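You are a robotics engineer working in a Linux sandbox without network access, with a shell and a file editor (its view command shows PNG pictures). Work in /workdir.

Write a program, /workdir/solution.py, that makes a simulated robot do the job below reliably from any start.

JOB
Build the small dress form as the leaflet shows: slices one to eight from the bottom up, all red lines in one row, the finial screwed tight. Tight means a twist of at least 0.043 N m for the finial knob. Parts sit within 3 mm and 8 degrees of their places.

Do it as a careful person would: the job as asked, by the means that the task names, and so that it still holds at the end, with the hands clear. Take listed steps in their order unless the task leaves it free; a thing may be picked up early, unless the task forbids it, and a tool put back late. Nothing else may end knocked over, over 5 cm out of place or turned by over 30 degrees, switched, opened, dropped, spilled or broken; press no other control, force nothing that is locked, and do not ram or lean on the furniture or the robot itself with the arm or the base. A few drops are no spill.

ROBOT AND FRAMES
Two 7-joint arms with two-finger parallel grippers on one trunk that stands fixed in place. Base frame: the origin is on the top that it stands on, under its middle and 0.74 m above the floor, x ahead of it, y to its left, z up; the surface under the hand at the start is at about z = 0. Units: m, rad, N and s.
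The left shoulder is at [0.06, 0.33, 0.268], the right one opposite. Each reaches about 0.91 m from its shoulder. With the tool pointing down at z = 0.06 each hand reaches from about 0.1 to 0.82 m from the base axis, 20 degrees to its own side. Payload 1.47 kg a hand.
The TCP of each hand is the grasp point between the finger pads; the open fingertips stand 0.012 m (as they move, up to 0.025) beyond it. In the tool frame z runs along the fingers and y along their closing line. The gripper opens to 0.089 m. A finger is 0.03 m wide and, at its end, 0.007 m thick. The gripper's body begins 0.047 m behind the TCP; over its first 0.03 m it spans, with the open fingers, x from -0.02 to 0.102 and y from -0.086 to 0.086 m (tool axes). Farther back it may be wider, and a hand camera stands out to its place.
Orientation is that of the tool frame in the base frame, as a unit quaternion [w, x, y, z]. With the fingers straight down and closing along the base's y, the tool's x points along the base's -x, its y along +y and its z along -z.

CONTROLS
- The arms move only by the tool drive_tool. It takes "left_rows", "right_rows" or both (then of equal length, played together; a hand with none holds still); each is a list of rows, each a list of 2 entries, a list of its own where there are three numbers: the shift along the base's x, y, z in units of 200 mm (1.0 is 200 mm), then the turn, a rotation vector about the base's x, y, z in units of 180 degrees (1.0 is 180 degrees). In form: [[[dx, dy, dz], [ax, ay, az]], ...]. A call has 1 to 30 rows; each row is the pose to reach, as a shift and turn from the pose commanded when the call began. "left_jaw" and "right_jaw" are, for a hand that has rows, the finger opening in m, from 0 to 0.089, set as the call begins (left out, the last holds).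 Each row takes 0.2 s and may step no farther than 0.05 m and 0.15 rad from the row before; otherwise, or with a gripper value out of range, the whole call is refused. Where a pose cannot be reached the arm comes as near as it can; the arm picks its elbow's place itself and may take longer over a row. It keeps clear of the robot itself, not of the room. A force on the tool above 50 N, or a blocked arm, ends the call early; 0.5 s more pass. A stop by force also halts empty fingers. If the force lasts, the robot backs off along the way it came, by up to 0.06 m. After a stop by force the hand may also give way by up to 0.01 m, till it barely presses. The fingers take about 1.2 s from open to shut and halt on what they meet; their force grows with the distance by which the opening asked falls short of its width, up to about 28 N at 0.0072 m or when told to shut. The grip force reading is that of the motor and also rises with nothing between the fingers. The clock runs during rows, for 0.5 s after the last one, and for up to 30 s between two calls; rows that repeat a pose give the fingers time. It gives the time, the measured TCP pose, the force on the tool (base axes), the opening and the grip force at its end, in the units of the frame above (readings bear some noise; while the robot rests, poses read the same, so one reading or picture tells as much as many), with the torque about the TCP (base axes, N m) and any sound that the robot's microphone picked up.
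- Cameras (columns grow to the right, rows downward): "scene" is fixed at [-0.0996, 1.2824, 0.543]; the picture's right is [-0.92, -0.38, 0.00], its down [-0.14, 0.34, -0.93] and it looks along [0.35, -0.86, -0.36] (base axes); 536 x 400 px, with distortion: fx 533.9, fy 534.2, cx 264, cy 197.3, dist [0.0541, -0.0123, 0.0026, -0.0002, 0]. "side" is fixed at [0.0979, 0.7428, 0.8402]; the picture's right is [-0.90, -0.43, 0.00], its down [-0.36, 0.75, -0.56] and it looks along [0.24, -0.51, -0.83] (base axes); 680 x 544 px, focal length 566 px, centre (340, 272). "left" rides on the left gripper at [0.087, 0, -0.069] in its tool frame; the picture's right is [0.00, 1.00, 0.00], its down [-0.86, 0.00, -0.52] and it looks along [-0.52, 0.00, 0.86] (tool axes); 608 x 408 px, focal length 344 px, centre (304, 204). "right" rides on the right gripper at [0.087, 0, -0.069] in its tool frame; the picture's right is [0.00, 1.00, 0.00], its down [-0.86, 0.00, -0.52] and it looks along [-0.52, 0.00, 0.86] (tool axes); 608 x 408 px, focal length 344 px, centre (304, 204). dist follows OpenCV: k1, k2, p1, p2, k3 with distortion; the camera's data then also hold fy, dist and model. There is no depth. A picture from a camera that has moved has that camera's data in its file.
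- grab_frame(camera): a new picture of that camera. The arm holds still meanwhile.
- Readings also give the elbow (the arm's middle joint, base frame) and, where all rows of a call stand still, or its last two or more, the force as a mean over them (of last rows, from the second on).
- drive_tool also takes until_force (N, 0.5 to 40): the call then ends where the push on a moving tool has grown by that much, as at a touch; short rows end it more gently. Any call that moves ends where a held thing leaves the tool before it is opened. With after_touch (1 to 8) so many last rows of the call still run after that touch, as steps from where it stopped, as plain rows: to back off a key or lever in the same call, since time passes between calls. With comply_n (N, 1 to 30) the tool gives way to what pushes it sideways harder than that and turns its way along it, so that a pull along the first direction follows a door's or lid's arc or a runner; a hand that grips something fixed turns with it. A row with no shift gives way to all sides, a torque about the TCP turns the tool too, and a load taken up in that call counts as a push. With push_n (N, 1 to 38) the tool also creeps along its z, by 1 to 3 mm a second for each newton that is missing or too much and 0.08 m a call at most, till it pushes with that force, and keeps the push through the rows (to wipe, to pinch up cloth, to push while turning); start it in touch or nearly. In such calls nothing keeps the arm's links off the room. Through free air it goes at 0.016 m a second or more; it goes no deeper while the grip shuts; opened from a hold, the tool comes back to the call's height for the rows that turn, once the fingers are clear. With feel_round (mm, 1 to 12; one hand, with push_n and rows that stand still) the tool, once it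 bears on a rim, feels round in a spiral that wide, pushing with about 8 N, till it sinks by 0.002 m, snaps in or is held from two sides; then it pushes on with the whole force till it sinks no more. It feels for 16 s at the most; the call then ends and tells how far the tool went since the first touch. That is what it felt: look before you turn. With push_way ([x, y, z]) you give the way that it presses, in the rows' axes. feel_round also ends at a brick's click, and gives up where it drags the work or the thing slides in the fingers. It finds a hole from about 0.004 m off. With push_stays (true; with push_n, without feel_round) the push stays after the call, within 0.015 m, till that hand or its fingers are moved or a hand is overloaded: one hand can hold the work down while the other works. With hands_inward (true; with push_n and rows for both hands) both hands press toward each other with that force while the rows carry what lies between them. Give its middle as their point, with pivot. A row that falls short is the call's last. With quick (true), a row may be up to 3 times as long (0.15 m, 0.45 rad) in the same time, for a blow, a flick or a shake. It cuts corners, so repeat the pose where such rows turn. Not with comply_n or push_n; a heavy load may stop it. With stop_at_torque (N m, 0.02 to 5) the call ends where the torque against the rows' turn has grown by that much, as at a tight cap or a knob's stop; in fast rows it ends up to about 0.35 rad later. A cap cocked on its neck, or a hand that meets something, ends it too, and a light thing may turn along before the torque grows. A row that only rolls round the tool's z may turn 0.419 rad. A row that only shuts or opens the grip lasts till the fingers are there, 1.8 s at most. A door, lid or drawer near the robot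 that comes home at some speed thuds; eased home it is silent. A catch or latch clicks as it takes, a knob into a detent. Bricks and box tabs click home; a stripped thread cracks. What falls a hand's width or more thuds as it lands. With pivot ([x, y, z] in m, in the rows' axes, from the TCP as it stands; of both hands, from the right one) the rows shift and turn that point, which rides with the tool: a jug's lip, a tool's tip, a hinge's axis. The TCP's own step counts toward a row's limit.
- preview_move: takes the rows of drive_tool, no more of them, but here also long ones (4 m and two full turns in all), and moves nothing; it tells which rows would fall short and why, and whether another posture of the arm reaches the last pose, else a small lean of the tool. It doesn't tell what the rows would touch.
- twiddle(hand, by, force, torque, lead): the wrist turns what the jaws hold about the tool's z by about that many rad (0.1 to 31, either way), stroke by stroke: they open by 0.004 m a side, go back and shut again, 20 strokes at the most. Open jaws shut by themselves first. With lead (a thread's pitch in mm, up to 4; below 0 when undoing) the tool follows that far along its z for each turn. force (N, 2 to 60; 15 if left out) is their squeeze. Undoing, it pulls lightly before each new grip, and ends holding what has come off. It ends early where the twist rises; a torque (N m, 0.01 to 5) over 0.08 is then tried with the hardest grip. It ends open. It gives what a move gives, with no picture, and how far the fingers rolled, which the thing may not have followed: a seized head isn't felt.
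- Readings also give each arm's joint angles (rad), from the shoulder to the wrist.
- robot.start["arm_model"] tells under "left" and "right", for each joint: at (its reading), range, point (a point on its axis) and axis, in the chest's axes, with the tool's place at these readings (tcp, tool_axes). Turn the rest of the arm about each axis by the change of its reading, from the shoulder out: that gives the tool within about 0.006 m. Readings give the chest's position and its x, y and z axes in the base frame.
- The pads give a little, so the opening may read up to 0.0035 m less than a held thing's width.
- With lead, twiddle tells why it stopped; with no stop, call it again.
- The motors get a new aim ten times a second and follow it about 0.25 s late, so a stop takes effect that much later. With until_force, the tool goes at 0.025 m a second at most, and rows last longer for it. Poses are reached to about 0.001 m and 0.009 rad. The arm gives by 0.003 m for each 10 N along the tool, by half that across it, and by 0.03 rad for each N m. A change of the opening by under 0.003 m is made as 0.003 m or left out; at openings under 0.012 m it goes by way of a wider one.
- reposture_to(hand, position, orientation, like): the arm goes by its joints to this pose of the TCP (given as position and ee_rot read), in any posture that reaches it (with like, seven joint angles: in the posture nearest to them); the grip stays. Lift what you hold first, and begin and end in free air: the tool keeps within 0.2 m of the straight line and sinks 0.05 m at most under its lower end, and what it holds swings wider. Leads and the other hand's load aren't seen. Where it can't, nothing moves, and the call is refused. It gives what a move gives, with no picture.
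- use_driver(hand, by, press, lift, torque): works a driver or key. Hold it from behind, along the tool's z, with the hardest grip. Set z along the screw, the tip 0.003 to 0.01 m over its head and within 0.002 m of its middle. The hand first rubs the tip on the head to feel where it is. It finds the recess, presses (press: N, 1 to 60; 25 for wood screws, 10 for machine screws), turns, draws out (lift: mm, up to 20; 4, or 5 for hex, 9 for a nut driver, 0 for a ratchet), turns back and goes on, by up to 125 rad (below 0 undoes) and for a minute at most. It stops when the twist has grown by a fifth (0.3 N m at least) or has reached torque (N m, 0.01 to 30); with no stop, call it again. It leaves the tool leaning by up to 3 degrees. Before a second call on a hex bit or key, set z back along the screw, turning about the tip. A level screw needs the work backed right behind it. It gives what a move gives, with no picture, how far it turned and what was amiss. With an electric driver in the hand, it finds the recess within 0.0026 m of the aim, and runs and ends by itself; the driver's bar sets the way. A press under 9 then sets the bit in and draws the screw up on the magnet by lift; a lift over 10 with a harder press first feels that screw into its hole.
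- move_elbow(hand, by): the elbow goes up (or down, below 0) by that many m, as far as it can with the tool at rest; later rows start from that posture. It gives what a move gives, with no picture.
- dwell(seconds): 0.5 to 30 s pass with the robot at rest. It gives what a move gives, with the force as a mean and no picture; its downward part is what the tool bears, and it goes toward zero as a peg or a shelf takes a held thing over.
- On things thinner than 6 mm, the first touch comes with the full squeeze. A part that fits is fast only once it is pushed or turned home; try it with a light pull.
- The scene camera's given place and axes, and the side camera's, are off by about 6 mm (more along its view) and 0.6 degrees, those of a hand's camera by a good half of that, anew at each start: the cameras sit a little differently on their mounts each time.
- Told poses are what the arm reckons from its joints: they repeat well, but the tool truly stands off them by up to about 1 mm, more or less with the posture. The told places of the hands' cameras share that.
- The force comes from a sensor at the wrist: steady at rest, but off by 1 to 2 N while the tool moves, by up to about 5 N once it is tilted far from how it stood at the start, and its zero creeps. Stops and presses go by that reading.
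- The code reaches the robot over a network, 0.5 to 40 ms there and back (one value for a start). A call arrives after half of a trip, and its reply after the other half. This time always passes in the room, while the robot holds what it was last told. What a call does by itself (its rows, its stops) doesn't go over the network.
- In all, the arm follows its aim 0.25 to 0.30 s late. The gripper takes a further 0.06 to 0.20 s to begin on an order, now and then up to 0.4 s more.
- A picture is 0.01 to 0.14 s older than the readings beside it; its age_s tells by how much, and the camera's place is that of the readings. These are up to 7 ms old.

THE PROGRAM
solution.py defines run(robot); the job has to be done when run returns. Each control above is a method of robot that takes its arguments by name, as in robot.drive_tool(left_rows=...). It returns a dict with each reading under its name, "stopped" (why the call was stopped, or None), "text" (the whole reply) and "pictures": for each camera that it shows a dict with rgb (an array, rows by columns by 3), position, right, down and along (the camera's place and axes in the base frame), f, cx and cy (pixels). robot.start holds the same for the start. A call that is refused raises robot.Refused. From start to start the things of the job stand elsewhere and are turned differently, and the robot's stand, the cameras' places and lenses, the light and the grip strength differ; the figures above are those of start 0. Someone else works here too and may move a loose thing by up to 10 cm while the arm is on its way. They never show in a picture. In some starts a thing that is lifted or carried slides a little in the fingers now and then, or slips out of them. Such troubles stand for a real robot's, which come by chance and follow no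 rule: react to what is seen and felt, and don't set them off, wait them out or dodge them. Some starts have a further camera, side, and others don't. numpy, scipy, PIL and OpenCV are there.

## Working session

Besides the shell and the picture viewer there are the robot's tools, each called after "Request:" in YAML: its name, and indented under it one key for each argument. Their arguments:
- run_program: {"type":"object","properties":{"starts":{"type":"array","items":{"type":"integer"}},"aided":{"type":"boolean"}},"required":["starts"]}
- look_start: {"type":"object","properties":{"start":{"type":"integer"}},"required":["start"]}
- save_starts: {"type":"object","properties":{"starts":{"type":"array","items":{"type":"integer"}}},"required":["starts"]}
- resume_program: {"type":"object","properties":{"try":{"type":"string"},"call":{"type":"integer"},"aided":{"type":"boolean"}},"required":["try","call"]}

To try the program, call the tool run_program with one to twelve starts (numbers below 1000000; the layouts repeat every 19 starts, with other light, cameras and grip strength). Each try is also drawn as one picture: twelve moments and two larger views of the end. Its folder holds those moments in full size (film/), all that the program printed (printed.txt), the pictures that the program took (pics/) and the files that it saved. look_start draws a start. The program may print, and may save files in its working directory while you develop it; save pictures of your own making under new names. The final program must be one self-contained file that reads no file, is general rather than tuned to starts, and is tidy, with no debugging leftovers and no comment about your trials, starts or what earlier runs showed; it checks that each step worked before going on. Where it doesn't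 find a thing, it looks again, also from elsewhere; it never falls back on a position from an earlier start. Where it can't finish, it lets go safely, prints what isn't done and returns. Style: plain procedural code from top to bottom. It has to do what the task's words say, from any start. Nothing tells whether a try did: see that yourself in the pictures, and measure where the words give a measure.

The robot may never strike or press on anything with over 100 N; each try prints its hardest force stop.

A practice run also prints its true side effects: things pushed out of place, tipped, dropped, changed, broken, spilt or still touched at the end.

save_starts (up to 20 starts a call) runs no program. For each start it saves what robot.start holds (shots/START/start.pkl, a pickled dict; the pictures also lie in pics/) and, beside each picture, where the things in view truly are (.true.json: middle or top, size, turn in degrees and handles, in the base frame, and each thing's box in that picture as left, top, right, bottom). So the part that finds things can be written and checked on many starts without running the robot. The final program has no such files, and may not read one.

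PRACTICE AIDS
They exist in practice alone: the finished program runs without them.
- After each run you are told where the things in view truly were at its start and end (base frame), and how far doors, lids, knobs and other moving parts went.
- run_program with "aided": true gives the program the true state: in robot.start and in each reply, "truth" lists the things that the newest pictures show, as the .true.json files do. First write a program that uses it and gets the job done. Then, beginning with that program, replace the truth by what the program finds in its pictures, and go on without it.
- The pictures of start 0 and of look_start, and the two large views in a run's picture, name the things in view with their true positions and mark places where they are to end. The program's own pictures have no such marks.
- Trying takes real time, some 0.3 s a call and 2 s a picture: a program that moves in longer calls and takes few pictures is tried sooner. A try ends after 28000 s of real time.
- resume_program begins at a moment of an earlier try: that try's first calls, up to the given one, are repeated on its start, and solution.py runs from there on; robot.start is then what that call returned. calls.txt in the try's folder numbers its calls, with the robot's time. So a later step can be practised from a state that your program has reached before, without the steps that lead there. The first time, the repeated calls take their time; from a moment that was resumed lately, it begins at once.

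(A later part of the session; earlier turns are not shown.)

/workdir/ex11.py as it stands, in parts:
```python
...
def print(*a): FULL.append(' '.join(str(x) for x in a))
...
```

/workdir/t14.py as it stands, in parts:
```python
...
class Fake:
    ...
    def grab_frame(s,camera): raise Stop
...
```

View /workdir/v/a.png

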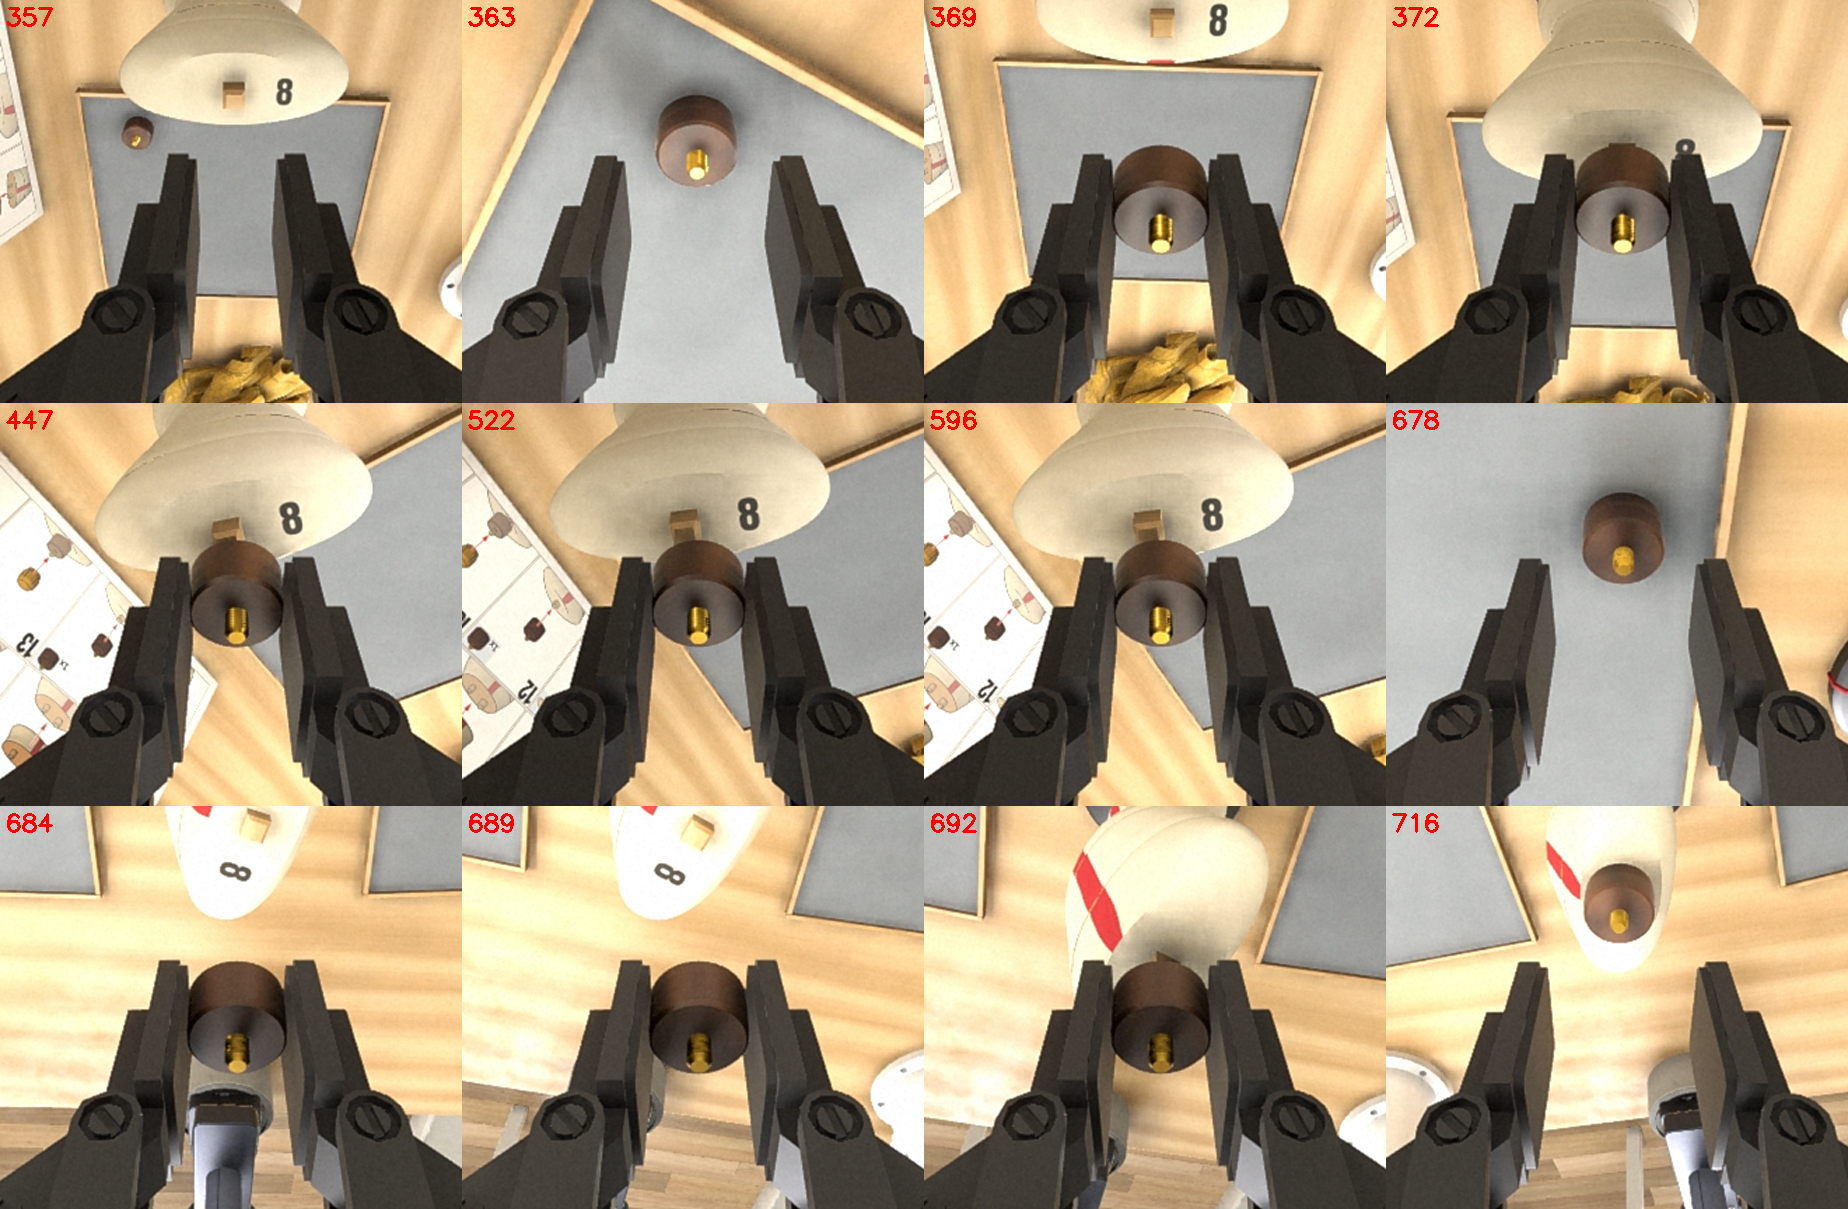

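```bash
cd /workdir && cat src/j_grasp.py; sed -n 1,140p src/e_parts.py
```

```text
# ---------------------------------------------------------------- ways to hold a part
# A grip is (the tool's pose in the part's frame, the width held, a drawback).

LEANS = (0.3, -0.3, 0.45, -0.45, 0.6, 0.9)


def upright_grips(name, leans):
    """Keyed parts are held by their pegs, round ones by the body."""
    model = MODELS[name]
    over = model["rise"] + 0.0012
    if not model["period"]:
        holds = [(0, 0.0055, yaw, off, 2 * model["radius"], 0.3 * abs(off))
                 for yaw in np.arange(12) * np.pi / 6 for off in ((0, 0.007, -0.007) if leans == (0,) else (0,))]
    elif name in ("stem", "slice 8"):
        holds = [(0, over, yaw, 0, 0.0102 if name == "stem" else 0.008, 0) for yaw in np.arange(4) * np.pi / 2]
    else:
        holds = [(-0.00065, over, yaw, 0, 0.0316, 0) for yaw in (np.pi / 2, -np.pi / 2)]
        holds += [(-0.012, over, yaw + side, 0, 0.009, 0.011) for yaw in (-0.5, 0, 0.5) for side in (0, np.pi)]
    return [(pointing_down(x, 0, z + 0.005 * abs(np.sin(lean)), yaw, lean)
             @ shift(off + 0.01 * np.sign(lean), 0, -fingertip(width)), width, drawback + 0.01 * abs(lean))
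            for x, z, yaw, off, width, drawback in holds for lean in leans]


def finger_room(name, T, tool, width, tip):
    """How far the fingers' corners, at z = tip in the tool's frame, stay above the part's lowest point."""
    corners = [[x, side * (width / 2 + 0.007), tip] for x in (-0.015, 0.015) for side in (-1, 1)]
    return apply(tool, corners)[:, 2].min() - lowest_point(name, T)


def righted(name, T, G, width):
    """How this grip can best set down a part that lay at T, at the origin: so that it stands, or else on its side."""
    for tilt in [*np.arange(0, 0.7, 0.07), *np.arange(1.6, tilt_of(T), 0.1), tilt_of(T)]:
        pose = turn(*(tilt_of(T) - tilt) * unit(np.cross(T[:3, 2], UP))) @ T
        pose[:3, 3] = 0, 0, -(MODELS[name]["vertices"] @ pose[2, :3]).min()
        tool = pose @ G
        steep = tool[2, 2] < -0.57 and tool[2, 0] > -0.53
        if steep and finger_room(name, pose, tool, width, fingertip(width)) > 0.0005:
            break
    return pose


def tumbled_grips(name, T):
    """Grips on the body: from its underside for a slice or the plate, else from above and best so as to right it."""
    lined, grips = name in LINED, []
    core = turn(np.pi, 0, 0) if lined else shift(0, 0, 0.012 if name == "finial" else 0.008) @ turn(0, -tilt_of(T), 0)
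    yaws = np.arange(4) * np.pi / 2 if lined or abs(T[2, 2]) < 0.3 else (0, np.pi)
    ways = [(0.009, 0), (0.019, 0)] if lined else [(0.011, roll) for roll in (0, 0.3, -0.3, 0.55, -0.55)]
    for yaw, lean, off, (depth, roll) in product(yaws, (0, 0.25, -0.25, 0.5, -0.45, 0.8), (0, 0.008, -0.008), ways):
        tips = turn(0, 0, roll) @ core @ pointing_down(0, 0, 0, yaw, lean) @ shift(off, 0, depth)
        x, y, z = apply(inverse(tips), MODELS[name]["vertices"]).T
        under = np.abs(x) < 0.015
        raised = max(0.0, 0.002 - finger_room(name, T, T @ tips, np.ptp(y[under]), 0)) / max(-(T @ tips)[2, 2], 0.1)
        between = y[under & (z < -raised)]
        if raised < depth - 0.003 and len(between) > 8 and np.ptp(between) < OPEN - 0.012:
            width = np.ptp(between)
            G = tips @ shift(0, between.max() - width / 2, -fingertip(width) - raised)
            wedge = np.ptp(y[under]) - width
            left = 25 * abs(off) + abs(lean) / 2 if lined else max(tilt_of(righted(name, T, G, width)), 0.35)
            grips.append((G, width, 0.03 * left + 0.4 * raised + 3 * wedge + 0.02 * abs(roll)))
    return grips


def in_the_way(job, name, tool, width):
    """The other loose parts that the open fingers would meet on their way down to this tool pose."""
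    names = []
    for other, (T, _) in whereabouts(job).items():
        x, y, z = apply(inverse(tool) @ T, MODELS[other]["vertices"]).T
        if other != name and np.any((np.abs(x) < 0.016) & (np.abs(y) < width / 2 + 0.014) & (z < fingertip(width))):
            names.append(other)
    return names


def crowding(view, name, T, G, width):
    """How much stands where the fingers would come down beside the part."""
    x, y = np.meshgrid(np.arange(-0.018, 0.0181, 0.002), width / 2 + np.arange(0.001, 0.017, 0.002))
    prints = np.vstack([np.column_stack([x.ravel(), side * y.ravel(), np.full(x.size, 0.022)]) for side in (1, -1)])
    slope = roughness(covered_by(view, name, T), apply(T @ G, prints))
    return np.maximum(np.nan_to_num(slope, nan=0.03) - 0.025, 0).mean()


def seat_turns(name):
    """The turns about the form's axis with which a part may be brought to its seat."""
    return [turn(0, 0, yaw) for yaw in np.arange(0, 6.2, MODELS[name]["period"] or np.pi / 6)]


def seat_stroke(name, seat, held):
    """The tool's poses for setting a part on: beside and above the seat, on it, and any rolls needed there."""
    tool = seat @ inverse(held)
    aside = apply(held, MODELS[name]["body"])[:, 0].max() + 0.012
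    rolled = [seat @ turn(0, 0, -roll) @ inverse(held) for roll in (0.8, 1.6) if name == "neck block"]
    return [shift(0, 0, 0.05) @ tool @ shift(-max(aside, 0.03), 0, 0), tool, *rolled]


def tried(job, hand, tools):
    """For each tool pose, a drawback that grows each time that this hand has tried it at this step of the job."""
    earlier = [tool for who, tool in job["tried grips"] if who == hand]
    return sum(0.02 * (np.abs(tools - tool).max((1, 2)) < 0.1) for tool in earlier)


def choose_grip(job, hand, name, leans, to_seat):
    """The hand's best grip on a part as (tool in the part's frame, width, posture above it), or None."""
    T, view = whereabouts(job)[name]
    grips = tumbled_grips(name, T) if is_tumbled(name, T) else upright_grips(name, leans)
    if not grips:
        return None
    options, widths, drawbacks = (np.array(column) for column in zip(*grips))
    tools = T @ options
    Q, gaps = postures(job, hand, np.stack([tools @ shift(0, 0, -0.07), tools], 1), "table")
    if to_seat:
        served = options if MODELS[name]["period"] else options[:1]
        strokes = [seat_stroke(name, seat_of(job, name) @ spin, inverse(G))
                   for G in served for spin in seat_turns(name)]
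        gaps = np.minimum(gaps, postures(job, hand, strokes, "form")[1].reshape(len(served), -1).max(1))
    if is_tumbled(name, T) or not MODELS[name]["period"]:
        drawbacks = drawbacks + [1.5 * crowding(view, name, T, G, width)
                                 + 0.03 * len(in_the_way(job, name, T @ G, width)) for G, width, _ in grips]
    merit = np.minimum(gaps, 0.015) - drawbacks - 0.0005 * np.abs(Q[:, 6]) - tried(job, hand, tools)
    best = first_reachable(job, hand, Q, merit, gaps > 0)
    return None if best is None else (options[best], widths[best], Q[best])


def plan_grip(job, name):
    """The hand and grip for a part, and whether that grip also serves to set it on the form."""
    T = whereabouts(job)[name][0]
    kinds = [(LEANS, False)] if is_tumbled(name, T) else [((0,), True), ((0,), False), (LEANS, False)]
    ways = [(hand, *kind) for kind in kinds for hand in hands_near(job, T[1, 3])]
    earlier = [way for where, way in job["tried ways"] if np.linalg.norm(where - T[:3, 3]) < 0.05]
    for hand, leans, to_seat in sorted(ways, key=lambda way: earlier.count(way) // 2):
        park(job, other_hand(hand))
        grip = choose_grip(job, hand, name, leans, to_seat)
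        if grip is not None:
            job["tried ways"].append((T[:3, 3], (hand, leans, to_seat)))
            return hand, grip, to_seat
    return None, None, False


# ---------------------------------------------------------------- taking a part and putting it down

def back_off(job, hand, distance=0.06):
    return glide(job, hand, tool_pose(job, hand) @ shift(0, 0, -distance), 0.015)


def holding(job, hand, width):
    return abs(jaw_of(job, hand) - width) < 0.003


def is_loaded(job, hand):
    return job["shut"][hand] and jaw_of(job, hand) > 0.004


def let_go(job, hand):
    set_jaw(job, hand, jaw_of(job, hand) + 0.012)
    back_off(job, hand)


def grasp(job, hand, name, T, G, width, posture):
    """Measures a part from close by and shuts the fingers on it. Gives its pose in the tool's frame, or None."""
    set_jaw(job, hand, width + 0.012)
    job["tried grips"].append((hand, T @ G))
    if not travel(job, hand, T @ G @ shift(0, 0, -0.07), posture):
        return None
    forget(job, name)
    views, flat = [look(job, hand)], tilt_of(T) < 0.2 and T[2, 3] < 0.012
    T = measure(views, name, T, 0.012, 0.01 if flat else 0.05)
    if not (likeness(views[0], name, T) if flat else edge_score(views[0], name, T) > 0.38):
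        back_off(job, hand, 0.03)
        return None
    glide(job, hand, settled(name, T) @ G @ shift(0, 0, -0.03), 0.012, until_force=6)
    views.append(look(job, hand))
    T = measure(views, name, T, 0.003, 0.05)
    if edge_score(views[1], name, T) > 0.35:
        T = settled(name, T)
        if not glide(job, hand, T @ G, 0.005, until_force=6) and is_tumbled(name, T):    # a finger is on a tray's rim
            back_off(job, hand, 0.002)
        elif (T @ G - tool_pose(job, hand))[2, 3] > 0.0005:    # too low: the fingertips reach out as they shut
            glide(job, hand, T @ G)
        if np.linalg.norm((T @ G - tool_pose(job, hand))[:3, 3]) < (0.0115 if is_tumbled(name, T) else 0.0025):
            set_jaw(job, hand, 0)
            if holding(job, hand, width):
                return inverse(tool_pose(job, hand)) @ T
            set_jaw(job, hand, width + 0.012)
    back_off(job, hand)
    return None


def lower(job, hand, goal, force):
    """Sinks slowly to just under goal, or till the tool meets something. Gives the height left above goal."""
    rows = rows_to(job, hand, shift(0, 0, -0.003) @ goal, 0.001)
    across, spin = rows[-1]
    early = np.minimum(1, np.arange(1, len(rows) + 1) / 3)
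    rows = [([*across[:2] * part, move[2]], spin * part) for (move, _), part in zip(rows, early)]
    drive(job, hand, rows, until_force=force)
    return (tool_pose(job, hand) - goal)[2, 3]


def free_spots(job, hand, name):
    """A few bare places, well within the hand's reach, that have room for the part; the best first."""
    room, step = job["room"], 0.0025
    grid = np.stack(np.mgrid[0.05:0.6:step, room["middle"] - 0.55:room["middle"] + 0.45:step, 0.004:0.005], 3)[:, :, 0]
    spots = grid.reshape(-1, 3)
    away = cdist(spots[:, :2], [job["arm"][hand]["point"][0, :2], job["arm"][other_hand(hand)]["point"][0, :2],
                                (0.05, 0), job["form"][:2, 3], whereabouts(job)[name][0][:2, 3]])
    aside = spots[:, 1] - room["middle"]
    handy = np.all(away[:, :4] > [0.22, 0.22, 0.16, 0.15], axis=1) & (away[:, 0] < 0.55)
    handy &= (aside < 0.37) & (aside > -0.48) & (spots[:, 0] < room["leaflet"] + 0.08)
    handy &= (spots[:, 0] < room["leaflet"] - 0.05) | (np.abs(aside) > 0.33)
    park(job, other_hand(hand))
    for wanted in (handy & (away[:, 4] < 0.28), handy):
        for view in views_over(job, hand, spots[wanted][::97], 0.33):
            bare = (roughness(view, grid) < 0.04).astype(np.uint8)
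            space = cv2.distanceTransform(bare, cv2.DIST_L2, 5).ravel() * step
            space *= wanted & (np.linalg.norm(spots - camera_of(view)[:3, 3], axis=1) < 0.4)
            fit = np.flatnonzero(space > max(MODELS[name]["radius"] + 0.007, 0.035))
            fit = fit[np.argsort(0.1 * np.abs(away[fit, 0] - 0.36) - np.minimum(space[fit], 0.06))]
            if len(fit):
                return list(spots[fit[::len(fit) // 5 + 1], :2])
    return []


def can_be_righted(job, hand, name, poses):
    """For poses of a part on its side that differ only in their bearing, whether the hand reaches its best grip."""
    lying = [settled(name, T) for T in poses]
    G = min(tumbled_grips(name, lying[0]), key=lambda grip: grip[2])[0]
    return postures(job, hand, [[T @ G @ shift(0, 0, -0.07), T @ G] for T in lying], "table")[1] > 0.005


def put_down(job, hand, name, held, T, places):
    """Sets the held part down as upright as it can: at one of these places, or else back at T, where it lay.

    Gives the part's pose, or None.
    """
    pose = righted(name, T, inverse(held), jaw_of(job, hand))
    for (x, y), room in [(place, 0.005) for place in places] + [(T[:2, 3], -0.003)]:
        poses = level_poses([(x, y, 0)], np.arange(12) * np.pi / 6) @ pose
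        tools = poses @ inverse(held)
        strokes = np.stack([shift(0, 0, 0.06) @ tools, tools, tools @ shift(0, 0, -0.06)], 1)
        Q, gaps = postures(job, hand, strokes, "table")
        merit = np.minimum(gaps, 0.03) - 0.001 * np.abs(Q - joints(job, hand)).max(1)
        if name not in LINED and 1 < tilt_of(pose) < 2:
            merit += 0.03 * can_be_righted(job, hand, name, poses)
        best = first_reachable(job, hand, Q, merit, gaps > room)
        if best is not None and travel(job, hand, strokes[best, 0], Q[best]):
            glide(job, hand, shift(0, 0, 0.016) @ tools[best], 0.012, until_force=6)
            if is_loaded(job, hand):
                lower(job, hand, tools[best], 4)
            if is_loaded(job, hand):
                let_go(job, hand)
                return shift(0, 0, TRAY / 2) @ poses[best]
        if not is_loaded(job, hand):
            break
    return None


def unload(job, hand):
    """If the hand still holds something, lowers it straight down till it touches and lets go."""
    if is_loaded(job, hand):
        tool = tool_pose(job, hand)
        glide(job, hand, shift(0, 0, 0.02 - tool[2, 3]) @ tool, 0.01, until_force=4)
        set_jaw(job, hand, jaw_of(job, hand) + 0.012)
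        glide(job, hand, shift(0, 0, 0.06) @ tool_pose(job, hand), 0.015)


def plan_meeting(job, giver, name, held):
    """Where the other hand can take an upturned part by its pegs: (its pose, giver's posture, grip), or None."""
    taker = other_hand(giver)
    grips = [grip for grip in upright_grips(name, (0,)) if grip[2] == 0]
    toward = np.pi / 2 * (1 if taker == "left" else -1)
    low, high = [0.2, -0.15, 0.16, toward - 1, 1, 0], [0.42, 0.15, 0.38, toward + 1, 1.8, 6.3]
    poses = np.array([upright(x, y, z, bearing) @ turn(0, slope, 0) @ turn(0, 0, spin)
                      for x, y, z, bearing, slope, spin in job["chance"].uniform(low, high, (200, 6))])
    poses = poses[np.linalg.norm((poses - job["form"])[:, :2, 3], axis=1) > 0.14]
    gives = np.stack([poses @ inverse(held), poses @ inverse(held) @ shift(0, 0, -0.06)], 1)
    Q, gaps = level_postures(job, giver, gives, "table")
    merit = np.minimum(gaps, 0.025) - 0.001 * np.abs(Q - joints(job, giver)).sum(1)
    for k in np.argsort(-merit)[:min(40, np.sum(gaps > 0.01))]:
        met = supposing(job, giver, Q[k])
        tools = np.array([poses[k] @ G for G, _, _ in grips])
        P, room = level_postures(met, taker, np.stack([tools @ shift(0, 0, -0.07), tools], 1), "hand")
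        best = first_reachable(met, taker, P, room, room > 0.008)
        if best is not None and gaps[k] > 0.01 and route(job, giver, joints(job, giver), Q[k]):
            return poses[k], Q[k], (*grips[best][:2], P[best])
    return None


def hand_over(job, giver, name, held):
    """Passes an upturned part to the other hand. Gives the hand that then holds it, and its pose in that hand."""
    for _ in range(3):
        plan = plan_meeting(job, giver, name, held) if is_loaded(job, giver) else None
        if plan and travel(job, giver, plan[0] @ inverse(held), plan[1]) and is_loaded(job, giver):
            taken = grasp(job, other_hand(giver), name, tool_pose(job, giver) @ held, *plan[2])
            if taken is not None:
                let_go(job, giver)
                park(job, giver)
                return other_hand(giver), taken
            park(job, other_hand(giver))
    return giver, held


# ---------------------------------------------------------------- the parts (sizes in mm)
# A part's frame: origin under its middle, z up, the red line toward -y, the thick peg toward -x.

SLICES = [f"slice {number}" for number in range(1, 9)]
ORDER = ["foot", "stem", "plate", *SLICES, "neck block", "finial"]
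LINED = ["foot", "plate", *SLICES]
SECTIONS = np.array([(40.0, 25.0, 27.0), (41.6, 25.8, 29.8), (38.1, 24.6, 27.3), (30.9, 21.5, 20.5),
                     (28.4, 21.2, 19.1), (33.0, 26.6, 20.5), (37.0, 31.9, 22.3), (42.8, 23.8, 22.6)])
BULGES = np.array([(1.3, 0.9, 1.2), (1.1, 1.0, 0.8), (1.1, 0.4, 0.1), (-0.1, -0.3, 0.0),
                   (0.8, -0.7, 0.3), (0.1, -0.1, 0.4), (0.7, 0.8, 1.1)])
SHOULDER = [(0, 42.8, 23.8, 22.6), (4, 44.6, 22.4, 22.0), (8, 45.2, 20.3, 21.1), (12, 42.3, 17.8, 19.5),
            (15, 36.6, 16.6, 17.8), (18, 30.9, 14.9, 15.8)]
RED_WIDTHS = [10.4, 10.0, 8.3, 7.1, 7.5, 9.4, 10.0, 11.0]
RED = np.array([0.75, -1.25, 0.5], np.float32)
BRASS = np.array([0.3, 0.8, -0.6], np.float32)
DARK = np.array([-0.4, -0.4, -0.2], np.float32)
DIGITS = """
...---.. ..-++-.. .-###+.. ..-###-. .------. ........ .+####+. ...--...
..-+#-.. .-####+. .+#+##-. ..-###-. .+####-. ..-++-.. .+++##+. .-####-.
.-###-.. .+#+-##. .++--#+. ..+#+#-. .+#+--.. .-####-. ....+#+. .+#++#+.
..-+#-.. .##--##. ....+#+. ..#++#-. .+#--... .+#--#+. ...-##-. .+#--#+.
...+#-.. .-+.-#+. ...-##-. .-#-+#-. .+####-. .+#-.--. ...-#+.. .+#-+#+.
...+#-.. ....+#-. ...-##-. .+#.+#-. .+#++#+. .##---.. ...+#-.. .-####-.
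...+#-.. ...-#+.. ....+#+. .++.+#-. .--.-#+. .#####-. ..-##... .+#++#-.
...+#-.. ..-##-.. .++.-#+. .#+-+#+. ....-#+. .##++#+. ..-#+... .+#--#+.
...+#-.. ..+#-... .##.-#+. -######. .++.-#+. .##--#+. ..+#-... .+#.-#+.
...+#-.. .-##-... .+#+##-. .---+#+. .##--#+. .##--#+. ..##-... .+#--#+.
...+#-.. .+####+. .-+##+.. ....+#-. .+####-. .+#++#+. .-##.... .-####-.
...++-.. .++++++. ........ .....-.. ..++++.. .-####-. ..--.... ..+++-..
""".split()


def oval(z, half_length, front, back, power=2.27, count=64):
    angle = (np.arange(count) + 0.5) * 2 * np.pi / count
    x, y = np.cos(angle), np.sin(angle)
    radius = (np.abs(x) ** power + np.abs(y) ** power) ** (-1 / power)
    return np.column_stack([half_length * radius * x, np.where(y < 0, front, back) * radius * y, np.full(count, z)])


def turned(profile, x=0.0, count=32):
    return np.array([oval(z, r, r, r, 2, count) + [x, 0, 0] for z, r in profile])


def square_peg(bottom, top, half):
    return np.array([[(x, y, z) for x, y in ((half, half), (-half, half), (-half, -half), (half, -half))]
                     for z in (bottom, top)])


def round_pegs(z):
    return [turned([(z, r), (z + 6.6, r)], x, 16) for x, r in ((-12, 4.55), (12, 3.25))]


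def solid(pieces, rise, period, red=(), red_width=0.0, holes=(), mark=None, faces=()):
    """A model made of convex pieces from the bottom up, each a pile of rings.

    The next part sits higher by rise. The part looks the same after a turn by period. A red line runs along the
    (y, z) points of red, and holes are rings in the underside. By its mark it is known when it stands upright,
    by the marks on its faces when it has tumbled.
    """
    vertices, built = np.zeros((0, 3)), []
    for rings in pieces:
        index = len(vertices) + np.arange(rings.size // 3).reshape(rings.shape[:2])
        ahead = np.roll(rings, -1, 1)
        sides = unit(np.cross(ahead[1:] - rings[:-1], rings[1:] - ahead[:-1]))
        lid = np.broadcast_to(UP, sides[:1].shape)
        edges = np.stack([np.vstack([index, index[:-1]]), np.vstack([np.roll(index, -1, 1), index[1:]])], 2)
        normals = np.stack([np.vstack([-lid, sides, sides]), np.vstack([sides, lid, np.roll(sides, 1, 1)])], 2)
        sharp = normals.prod(2).sum(2) < 0.62
        built.append({"index": index.ravel(), "edges": edges[sharp], "normals": normals[sharp],
                      "red": np.zeros(sharp.sum(), bool), "base": rings[0, 0, 2] / 1000})
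        vertices = np.vstack([vertices, rings.reshape(-1, 3)])
    lines = [(np.vstack([ring, ring[0]]), np.tile(-UP, (len(ring), 1)), False) for ring in holes]
    for side in (1, -1) if len(red) else ():
        path = np.column_stack([np.full(len(red), side * red_width / 2), red])
        lines.append((path[::side], unit(np.cross([1, 0, 0], np.diff(path, axis=0)))[::side], True))
    body = built[0]
    for path, outward, is_red in lines:
        index = len(vertices) + np.arange(len(path))
        body["edges"] = np.vstack([body["edges"], np.column_stack([index[:-1], index[1:]])])
        body["normals"] = np.vstack([body["normals"], np.stack([outward, outward], 1)])
        body["red"] = np.append(body["red"], np.full(len(outward), is_red))
        vertices = np.vstack([vertices, path])
    return {"vertices": vertices / 1000, "pieces": built, "rise": rise / 1000, "period": period, "mark": mark,
            "faces": faces, "body": pieces[0].reshape(-1, 3) / 1000,
            "radius": np.hypot(*vertices[:, :2].T).max() / 1000}


def marking(x, y, z, ink, colour, anchor=(0, 0, 0)):
    """A pattern on a part: how much of the colour lies at which points. Its anchor shows as a small spot."""
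    return {"points": np.stack(np.broadcast_arrays(x, y, z), -1).reshape(-1, 3) / 1000, "colour": colour,
            "ink": unit((ink - np.mean(ink)).ravel()), "anchor": np.array(anchor) / 1000}


def digit(k, x, y):
    ink = np.pad([[".-+#".index(c) / 3 for c in row] for row in DIGITS[k::8]], 1)
    across, along = np.meshgrid(np.arange(-4.5, 5), np.arange(6.5, -7, -1))
    return marking(x + across, y + along, 18, cv2.GaussianBlur(ink, (0, 0), 0.5), DARK, (x, y, 18))


def red_line(near, far):
    """A red line on a part's top, between two (y, z) points."""
    x, part = np.meshgrid(np.arange(-6.0, 7), np.linspace(0, 1, 10))
    return marking(x, *(a + (b - a) * part for a, b in zip(near, far)), np.exp(-(x / 1.6) ** 2), RED)


def dots(places, radii, z, height, colour):
    """Holes or peg tops at these x, each sampled on two circles inside it and on two round it."""
    x, ring, angle = np.meshgrid(places, np.arange(4), np.arange(12) * np.pi / 6, indexing="ij")
    radius = np.array(radii)[:, :, None]
    return marking(x + radius * np.cos(angle), radius * np.sin(angle), z + height * (ring < 2), 1.0 * (ring < 2),
                   colour, (places[0], 0, z + height))


def slice_rings(k):
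    if k == 7:
        return SHOULDER
    return [(18 * u, *((1 - u) * SECTIONS[k] + u * SECTIONS[k + 1] + 4 * u * (1 - u) * BULGES[k]))
            for u in np.linspace(0, 1, 5)]


def slice_body(k):
    return np.array([oval(*ring) for ring in slice_rings(k)])


def hole(radius):
    return dots((0,), [(0.35 * radius, 0.7 * radius, 1.65 * radius, 2.2 * radius)], 0, 0, DARK)


def slice_model(k):
    pegs, mark = (round_pegs(18), digit(k, 0, -13)) if k < 7 else ([square_peg(18, 24.4, 4.0)], digit(k, 19, 0))
    red = [(-front, z) for z, _, front, _ in slice_rings(k)[:5 if k < 7 else 4]]
    holes = [oval(0, r, r, r, 2, 16) + [x, 0, 0] for x, r in ((-12, 5.2), (12, 3.9))]
    under = dots((-12, 12), [(2, 4, 6.5, 9), (1.4, 2.8, 5.1, 7.5)], 0, 0, DARK)
    return solid([slice_body(k), *pegs], 18, 2 * np.pi, red, RED_WIDTHS[k], holes, mark, (mark, under))


STUD = dots((0,), [(0.7, 1.6, 7.5, 10)], 15, 7, BRASS)
MODELS = {
```

```bash
cd /workdir && cat > solution.py <<'E'
def run(robot):
    s = robot.start
    print(s["left_position"], s["left_wrist_force"], s["left_grip_width"], s["left_ee_rot"])
    r = robot.grab_frame(camera="left")
    for t in r.get("truth", []):
        if any(k in str(t.get("name")) for k in ("neck", "shoulder", "foot", "plate")):
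            print(t)
E
grep -n "def find_form" -A42 src/*.py | cut -d- -f3- | cut -c1-130; sed -n 140,175p src/e_parts.py
```

```text
src/h_survey.py:176:def find_form(job):
    """Looks for the foot, or for the highest slice on it. True if found."""
    name = "foot" if SEATS[job["top"]] < SEATS["slice 1"] else min(job["top"], "slice 8", key=ORDER.index)
    start = shift(0.3, 0.06, 0) if job["form"] is None else job["form"]
    for view in views_round(job, start, SEATS[name], 0.36 - 0.6 * SEATS[name]):
        found = recognise(view, [name], SEATS[name], anywhere(job))
        if found:
            T = best_of(found)[2]
            if name == "foot" or not sits_right(job, name, T):    # else the form stands where it was measured
                job["form"] = upright(T[0, 3], T[1, 3], 0, yaw_of(T))
            return True
    return False
MODELS = {
    "foot": solid([turned([(0, 55.3), (5.9, 55.3), (8.8, 52.3), (18, 12)], count=72), square_peg(18, 27.5, 5.1)],
                  18, 2 * np.pi, [(-52, 9.2), (-24, 13.2), (-17, 16.4)], 2.8, mark=red_line((-24, 13.2), (-48, 9.8))),
    "stem": solid([turned([(0, 14), (13, 14), (18.3, 9)]), turned([(18.3, 9), (25.6, 13), (27.6, 13.1)]),
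                   square_peg(28, 34.6, 5.1)], 28, np.pi / 2, faces=(None, hole(5.5))),
    "plate": solid([np.array([oval(z, *SECTIONS[0]) for z in (0, 12)]), *round_pegs(12)], 12, 2 * np.pi,
                   [(-25.3, 0), (-25.3, 12.3), (-11, 12.3)], 2.1, square_peg(0, 1, 5.6)[:1],
                   mark=red_line((-12, 12.3), (-22, 12.3)),
                   faces=(dots((-12, 12), [(1.5, 3, 11, 15), (1, 2, 10, 14)], 12, 6.6, -DARK), hole(5.5))),
    **{name: slice_model(k) for k, name in enumerate(SLICES)},
    "neck block": solid([turned([(0, 12.8), (14.9, 12.6)]), turned([(16, 2.8), (23.5, 2.6)], count=16)], 16, 0,
                        mark=STUD, faces=(STUD, hole(4.5))),
    "finial": solid([turned([(0, 8.9), (4, 9.7), (8, 10.5), (12, 10.9), (15, 10.5), (18, 9.1), (20, 5.2), (21, 2)])],
                    21, 0, holes=turned([(0, 3.0)], count=16), faces=(None, hole(3.0))),
    "torso": solid([slice_body(k) + [0, 0, 57.5 + 18 * k] for k in range(2, 8)], 202, 2 * np.pi)}
SEATS = dict(zip(ORDER, np.cumsum([0] + [MODELS[name]["rise"] for name in ORDER])))
```

Request:
resume_program:
  try: "062_start189"
  call: 363
  aided: true

```text
start 189: the program ran to its end; ended at 456 s after 1 calls; force stops 0; side effects: form neck is still touched; picture: runs/063_start189/film.png
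truly, at the start (base frame, m): dress form foot middle [0.363, -0.001, 0.015], turned -178.0 degrees; turned stem middle [0.198, -0.158, 0.018], turned 79.0 degrees; oval plate middle [0.272, 0.173, 0.016], turned -90.0 degrees; thigh slice middle [0.371, -0.163, 0.019], turned -82.0 degrees; hip slice middle [0.445, 0.297, 0.019], turned -97.0 degrees; high hip slice middle [0.465, -0.281, 0.019], turned -77.0 degrees; waist slice middle [0.356, 0.173, 0.019], turned -93.0 degrees; midriff slice middle [0.374, -0.288, 0.019], turned -80.0 degrees; bust slice middle [0.154, 0.229, 0.013], turned 8.0 degrees; chest slice middle [0.45, -0.158, 0.019], turned -84.0 degrees; shoulder slice middle [0.356, 0.297, 0.019], turned -82.0 degrees; neck block middle [0.438, 0.143, 0.018], turned -178.0 degrees; finial knob middle [0.296, -0.34, 0.017], turned 19.0 degrees; stem tray middle [0.373, -0.225, 0.005], turned -86.0 degrees; dress form leaflet middle [0.632, 0.035, 0.133], turned -91.0 degrees; slice tray middle [0.357, 0.235, 0.005], turned -90.0 degrees
truly, at the end (base frame, m): dress form foot middle [0.363, -0.001, 0.015], turned -178.0 degrees; turned stem middle [0.363, -0.001, 0.036], turned 92.0 degrees; oval plate middle [0.362, -0.002, 0.056], turned -178.0 degrees; thigh slice middle [0.362, -0.003, 0.071], turned -178.0 degrees; hip slice middle [0.362, -0.003, 0.089], turned -177.0 degrees; high hip slice middle [0.362, -0.002, 0.107], turned -177.0 degrees; waist slice middle [0.362, 0.0, 0.124], turned -178.0 degrees; midriff slice middle [0.362, 0.002, 0.142], turned -178.0 degrees; bust slice middle [0.361, 0.004, 0.16], turned -178.0 degrees; chest slice middle [0.361, 0.003, 0.178], turned -178.0 degrees; shoulder slice middle [0.361, -0.001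, 0.196], turned -178.0 degrees; neck block middle [0.361, -0.002, 0.22], turned 110.0 degrees; finial knob middle [0.296, -0.34, 0.017], turned 19.0 degrees; dress form leaflet middle [0.632, 0.035, 0.133], turned -91.0 degrees; stem tray middle [0.373, -0.225, 0.005], turned -86.0 degrees; slice tray middle [0.357, 0.235, 0.005], turned -90.0 degrees
[0.3613, -0.0013, 0.2393] [0.2, -0.1, 0.6] 0.0257 [0.0, -0.412, 0.911, 0.0]
{'name': 'dress form foot', 'centre': [0.363, -0.001, 0.015], 'size': [0.11, 0.11, 0.03], 'yaw': -178.0, 'tilt': 0, 'foot_top_z': [0.0, 0.03]}
{'name': 'oval plate', 'centre': [0.362, -0.002, 0.056], 'size': [0.08, 0.052, 0.02], 'yaw': -178.0, 'tilt': 0, 'foot_top_z': [0.046, 0.066]}
{'name': 'shoulder slice', 'centre': [0.361, -0.001, 0.196], 'size': [0.089, 0.047, 0.026], 'yaw': -178.0, 'tilt': 0, 'foot_top_z': [0.183, 0.209]}
{'name': 'neck block', 'centre': [0.361, -0.002, 0.22], 'size': [0.026, 0.026, 0.024], 'yaw': 110.0, 'tilt': 0, 'foot_top_z': [0.208, 0.232]}
```

Request:
resume_program:
  try: "062_start189"
  call: 372
  aided: true

```text
start 189: the program ran to its end; ended at 468 s after 1 calls; force stops 0; side effects: form neck is still touched; picture: runs/064_start189/film.png
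truly, at the start (base frame, m): dress form foot middle [0.363, -0.001, 0.015], turned -178.0 degrees; turned stem middle [0.198, -0.158, 0.018], turned 79.0 degrees; oval plate middle [0.272, 0.173, 0.016], turned -90.0 degrees; thigh slice middle [0.371, -0.163, 0.019], turned -82.0 degrees; hip slice middle [0.445, 0.297, 0.019], turned -97.0 degrees; high hip slice middle [0.465, -0.281, 0.019], turned -77.0 degrees; waist slice middle [0.356, 0.173, 0.019], turned -93.0 degrees; midriff slice middle [0.374, -0.288, 0.019], turned -80.0 degrees; bust slice middle [0.154, 0.229, 0.013], turned 8.0 degrees; chest slice middle [0.45, -0.158, 0.019], turned -84.0 degrees; shoulder slice middle [0.356, 0.297, 0.019], turned -82.0 degrees; neck block middle [0.438, 0.143, 0.018], turned -178.0 degrees; finial knob middle [0.296, -0.34, 0.017], turned 19.0 degrees; stem tray middle [0.373, -0.225, 0.005], turned -86.0 degrees; dress form leaflet middle [0.632, 0.035, 0.133], turned -91.0 degrees; slice tray middle [0.357, 0.235, 0.005], turned -90.0 degrees
truly, at the end (base frame, m): dress form foot middle [0.363, -0.001, 0.015], turned -178.0 degrees; turned stem middle [0.363, -0.001, 0.036], turned 93.0 degrees; oval plate middle [0.362, -0.002, 0.056], turned -177.0 degrees; thigh slice middle [0.362, -0.003, 0.071], turned -177.0 degrees; hip slice middle [0.362, -0.003, 0.089], turned -176.0 degrees; high hip slice middle [0.362, -0.002, 0.107], turned -176.0 degrees; waist slice middle [0.362, 0.0, 0.124], turned -177.0 degrees; midriff slice middle [0.362, 0.002, 0.142], turned -177.0 degrees; bust slice middle [0.361, 0.003, 0.16], turned -177.0 degrees; chest slice middle [0.361, 0.003, 0.178], turned -177.0 degrees; shoulder slice middle [0.361, -0.001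, 0.196], turned -176.0 degrees; neck block middle [0.361, -0.002, 0.213], turned 98.0 degrees; finial knob middle [0.296, -0.34, 0.017], turned 19.0 degrees; dress form leaflet middle [0.632, 0.035, 0.133], turned -91.0 degrees; stem tray middle [0.373, -0.225, 0.005], turned -86.0 degrees; slice tray middle [0.357, 0.235, 0.005], turned -90.0 degrees
[0.3615, -0.0017, 0.2321] [0.2, -0.1, 1.1] 0.0257 [-0.001, -0.308, 0.951, 0.001]
{'name': 'dress form foot', 'centre': [0.363, -0.001, 0.015], 'size': [0.11, 0.11, 0.03], 'yaw': -178.0, 'tilt': 0, 'foot_top_z': [0.0, 0.03]}
{'name': 'oval plate', 'centre': [0.362, -0.002, 0.056], 'size': [0.08, 0.052, 0.02], 'yaw': -177.0, 'tilt': 0, 'foot_top_z': [0.046, 0.066]}
{'name': 'shoulder slice', 'centre': [0.361, -0.001, 0.196], 'size': [0.089, 0.047, 0.026], 'yaw': -176.0, 'tilt': 0, 'foot_top_z': [0.183, 0.209]}
{'name': 'neck block', 'centre': [0.361, -0.002, 0.213], 'size': [0.026, 0.026, 0.024], 'yaw': 98.0, 'tilt': 0, 'foot_top_z': [0.201, 0.225]}
```

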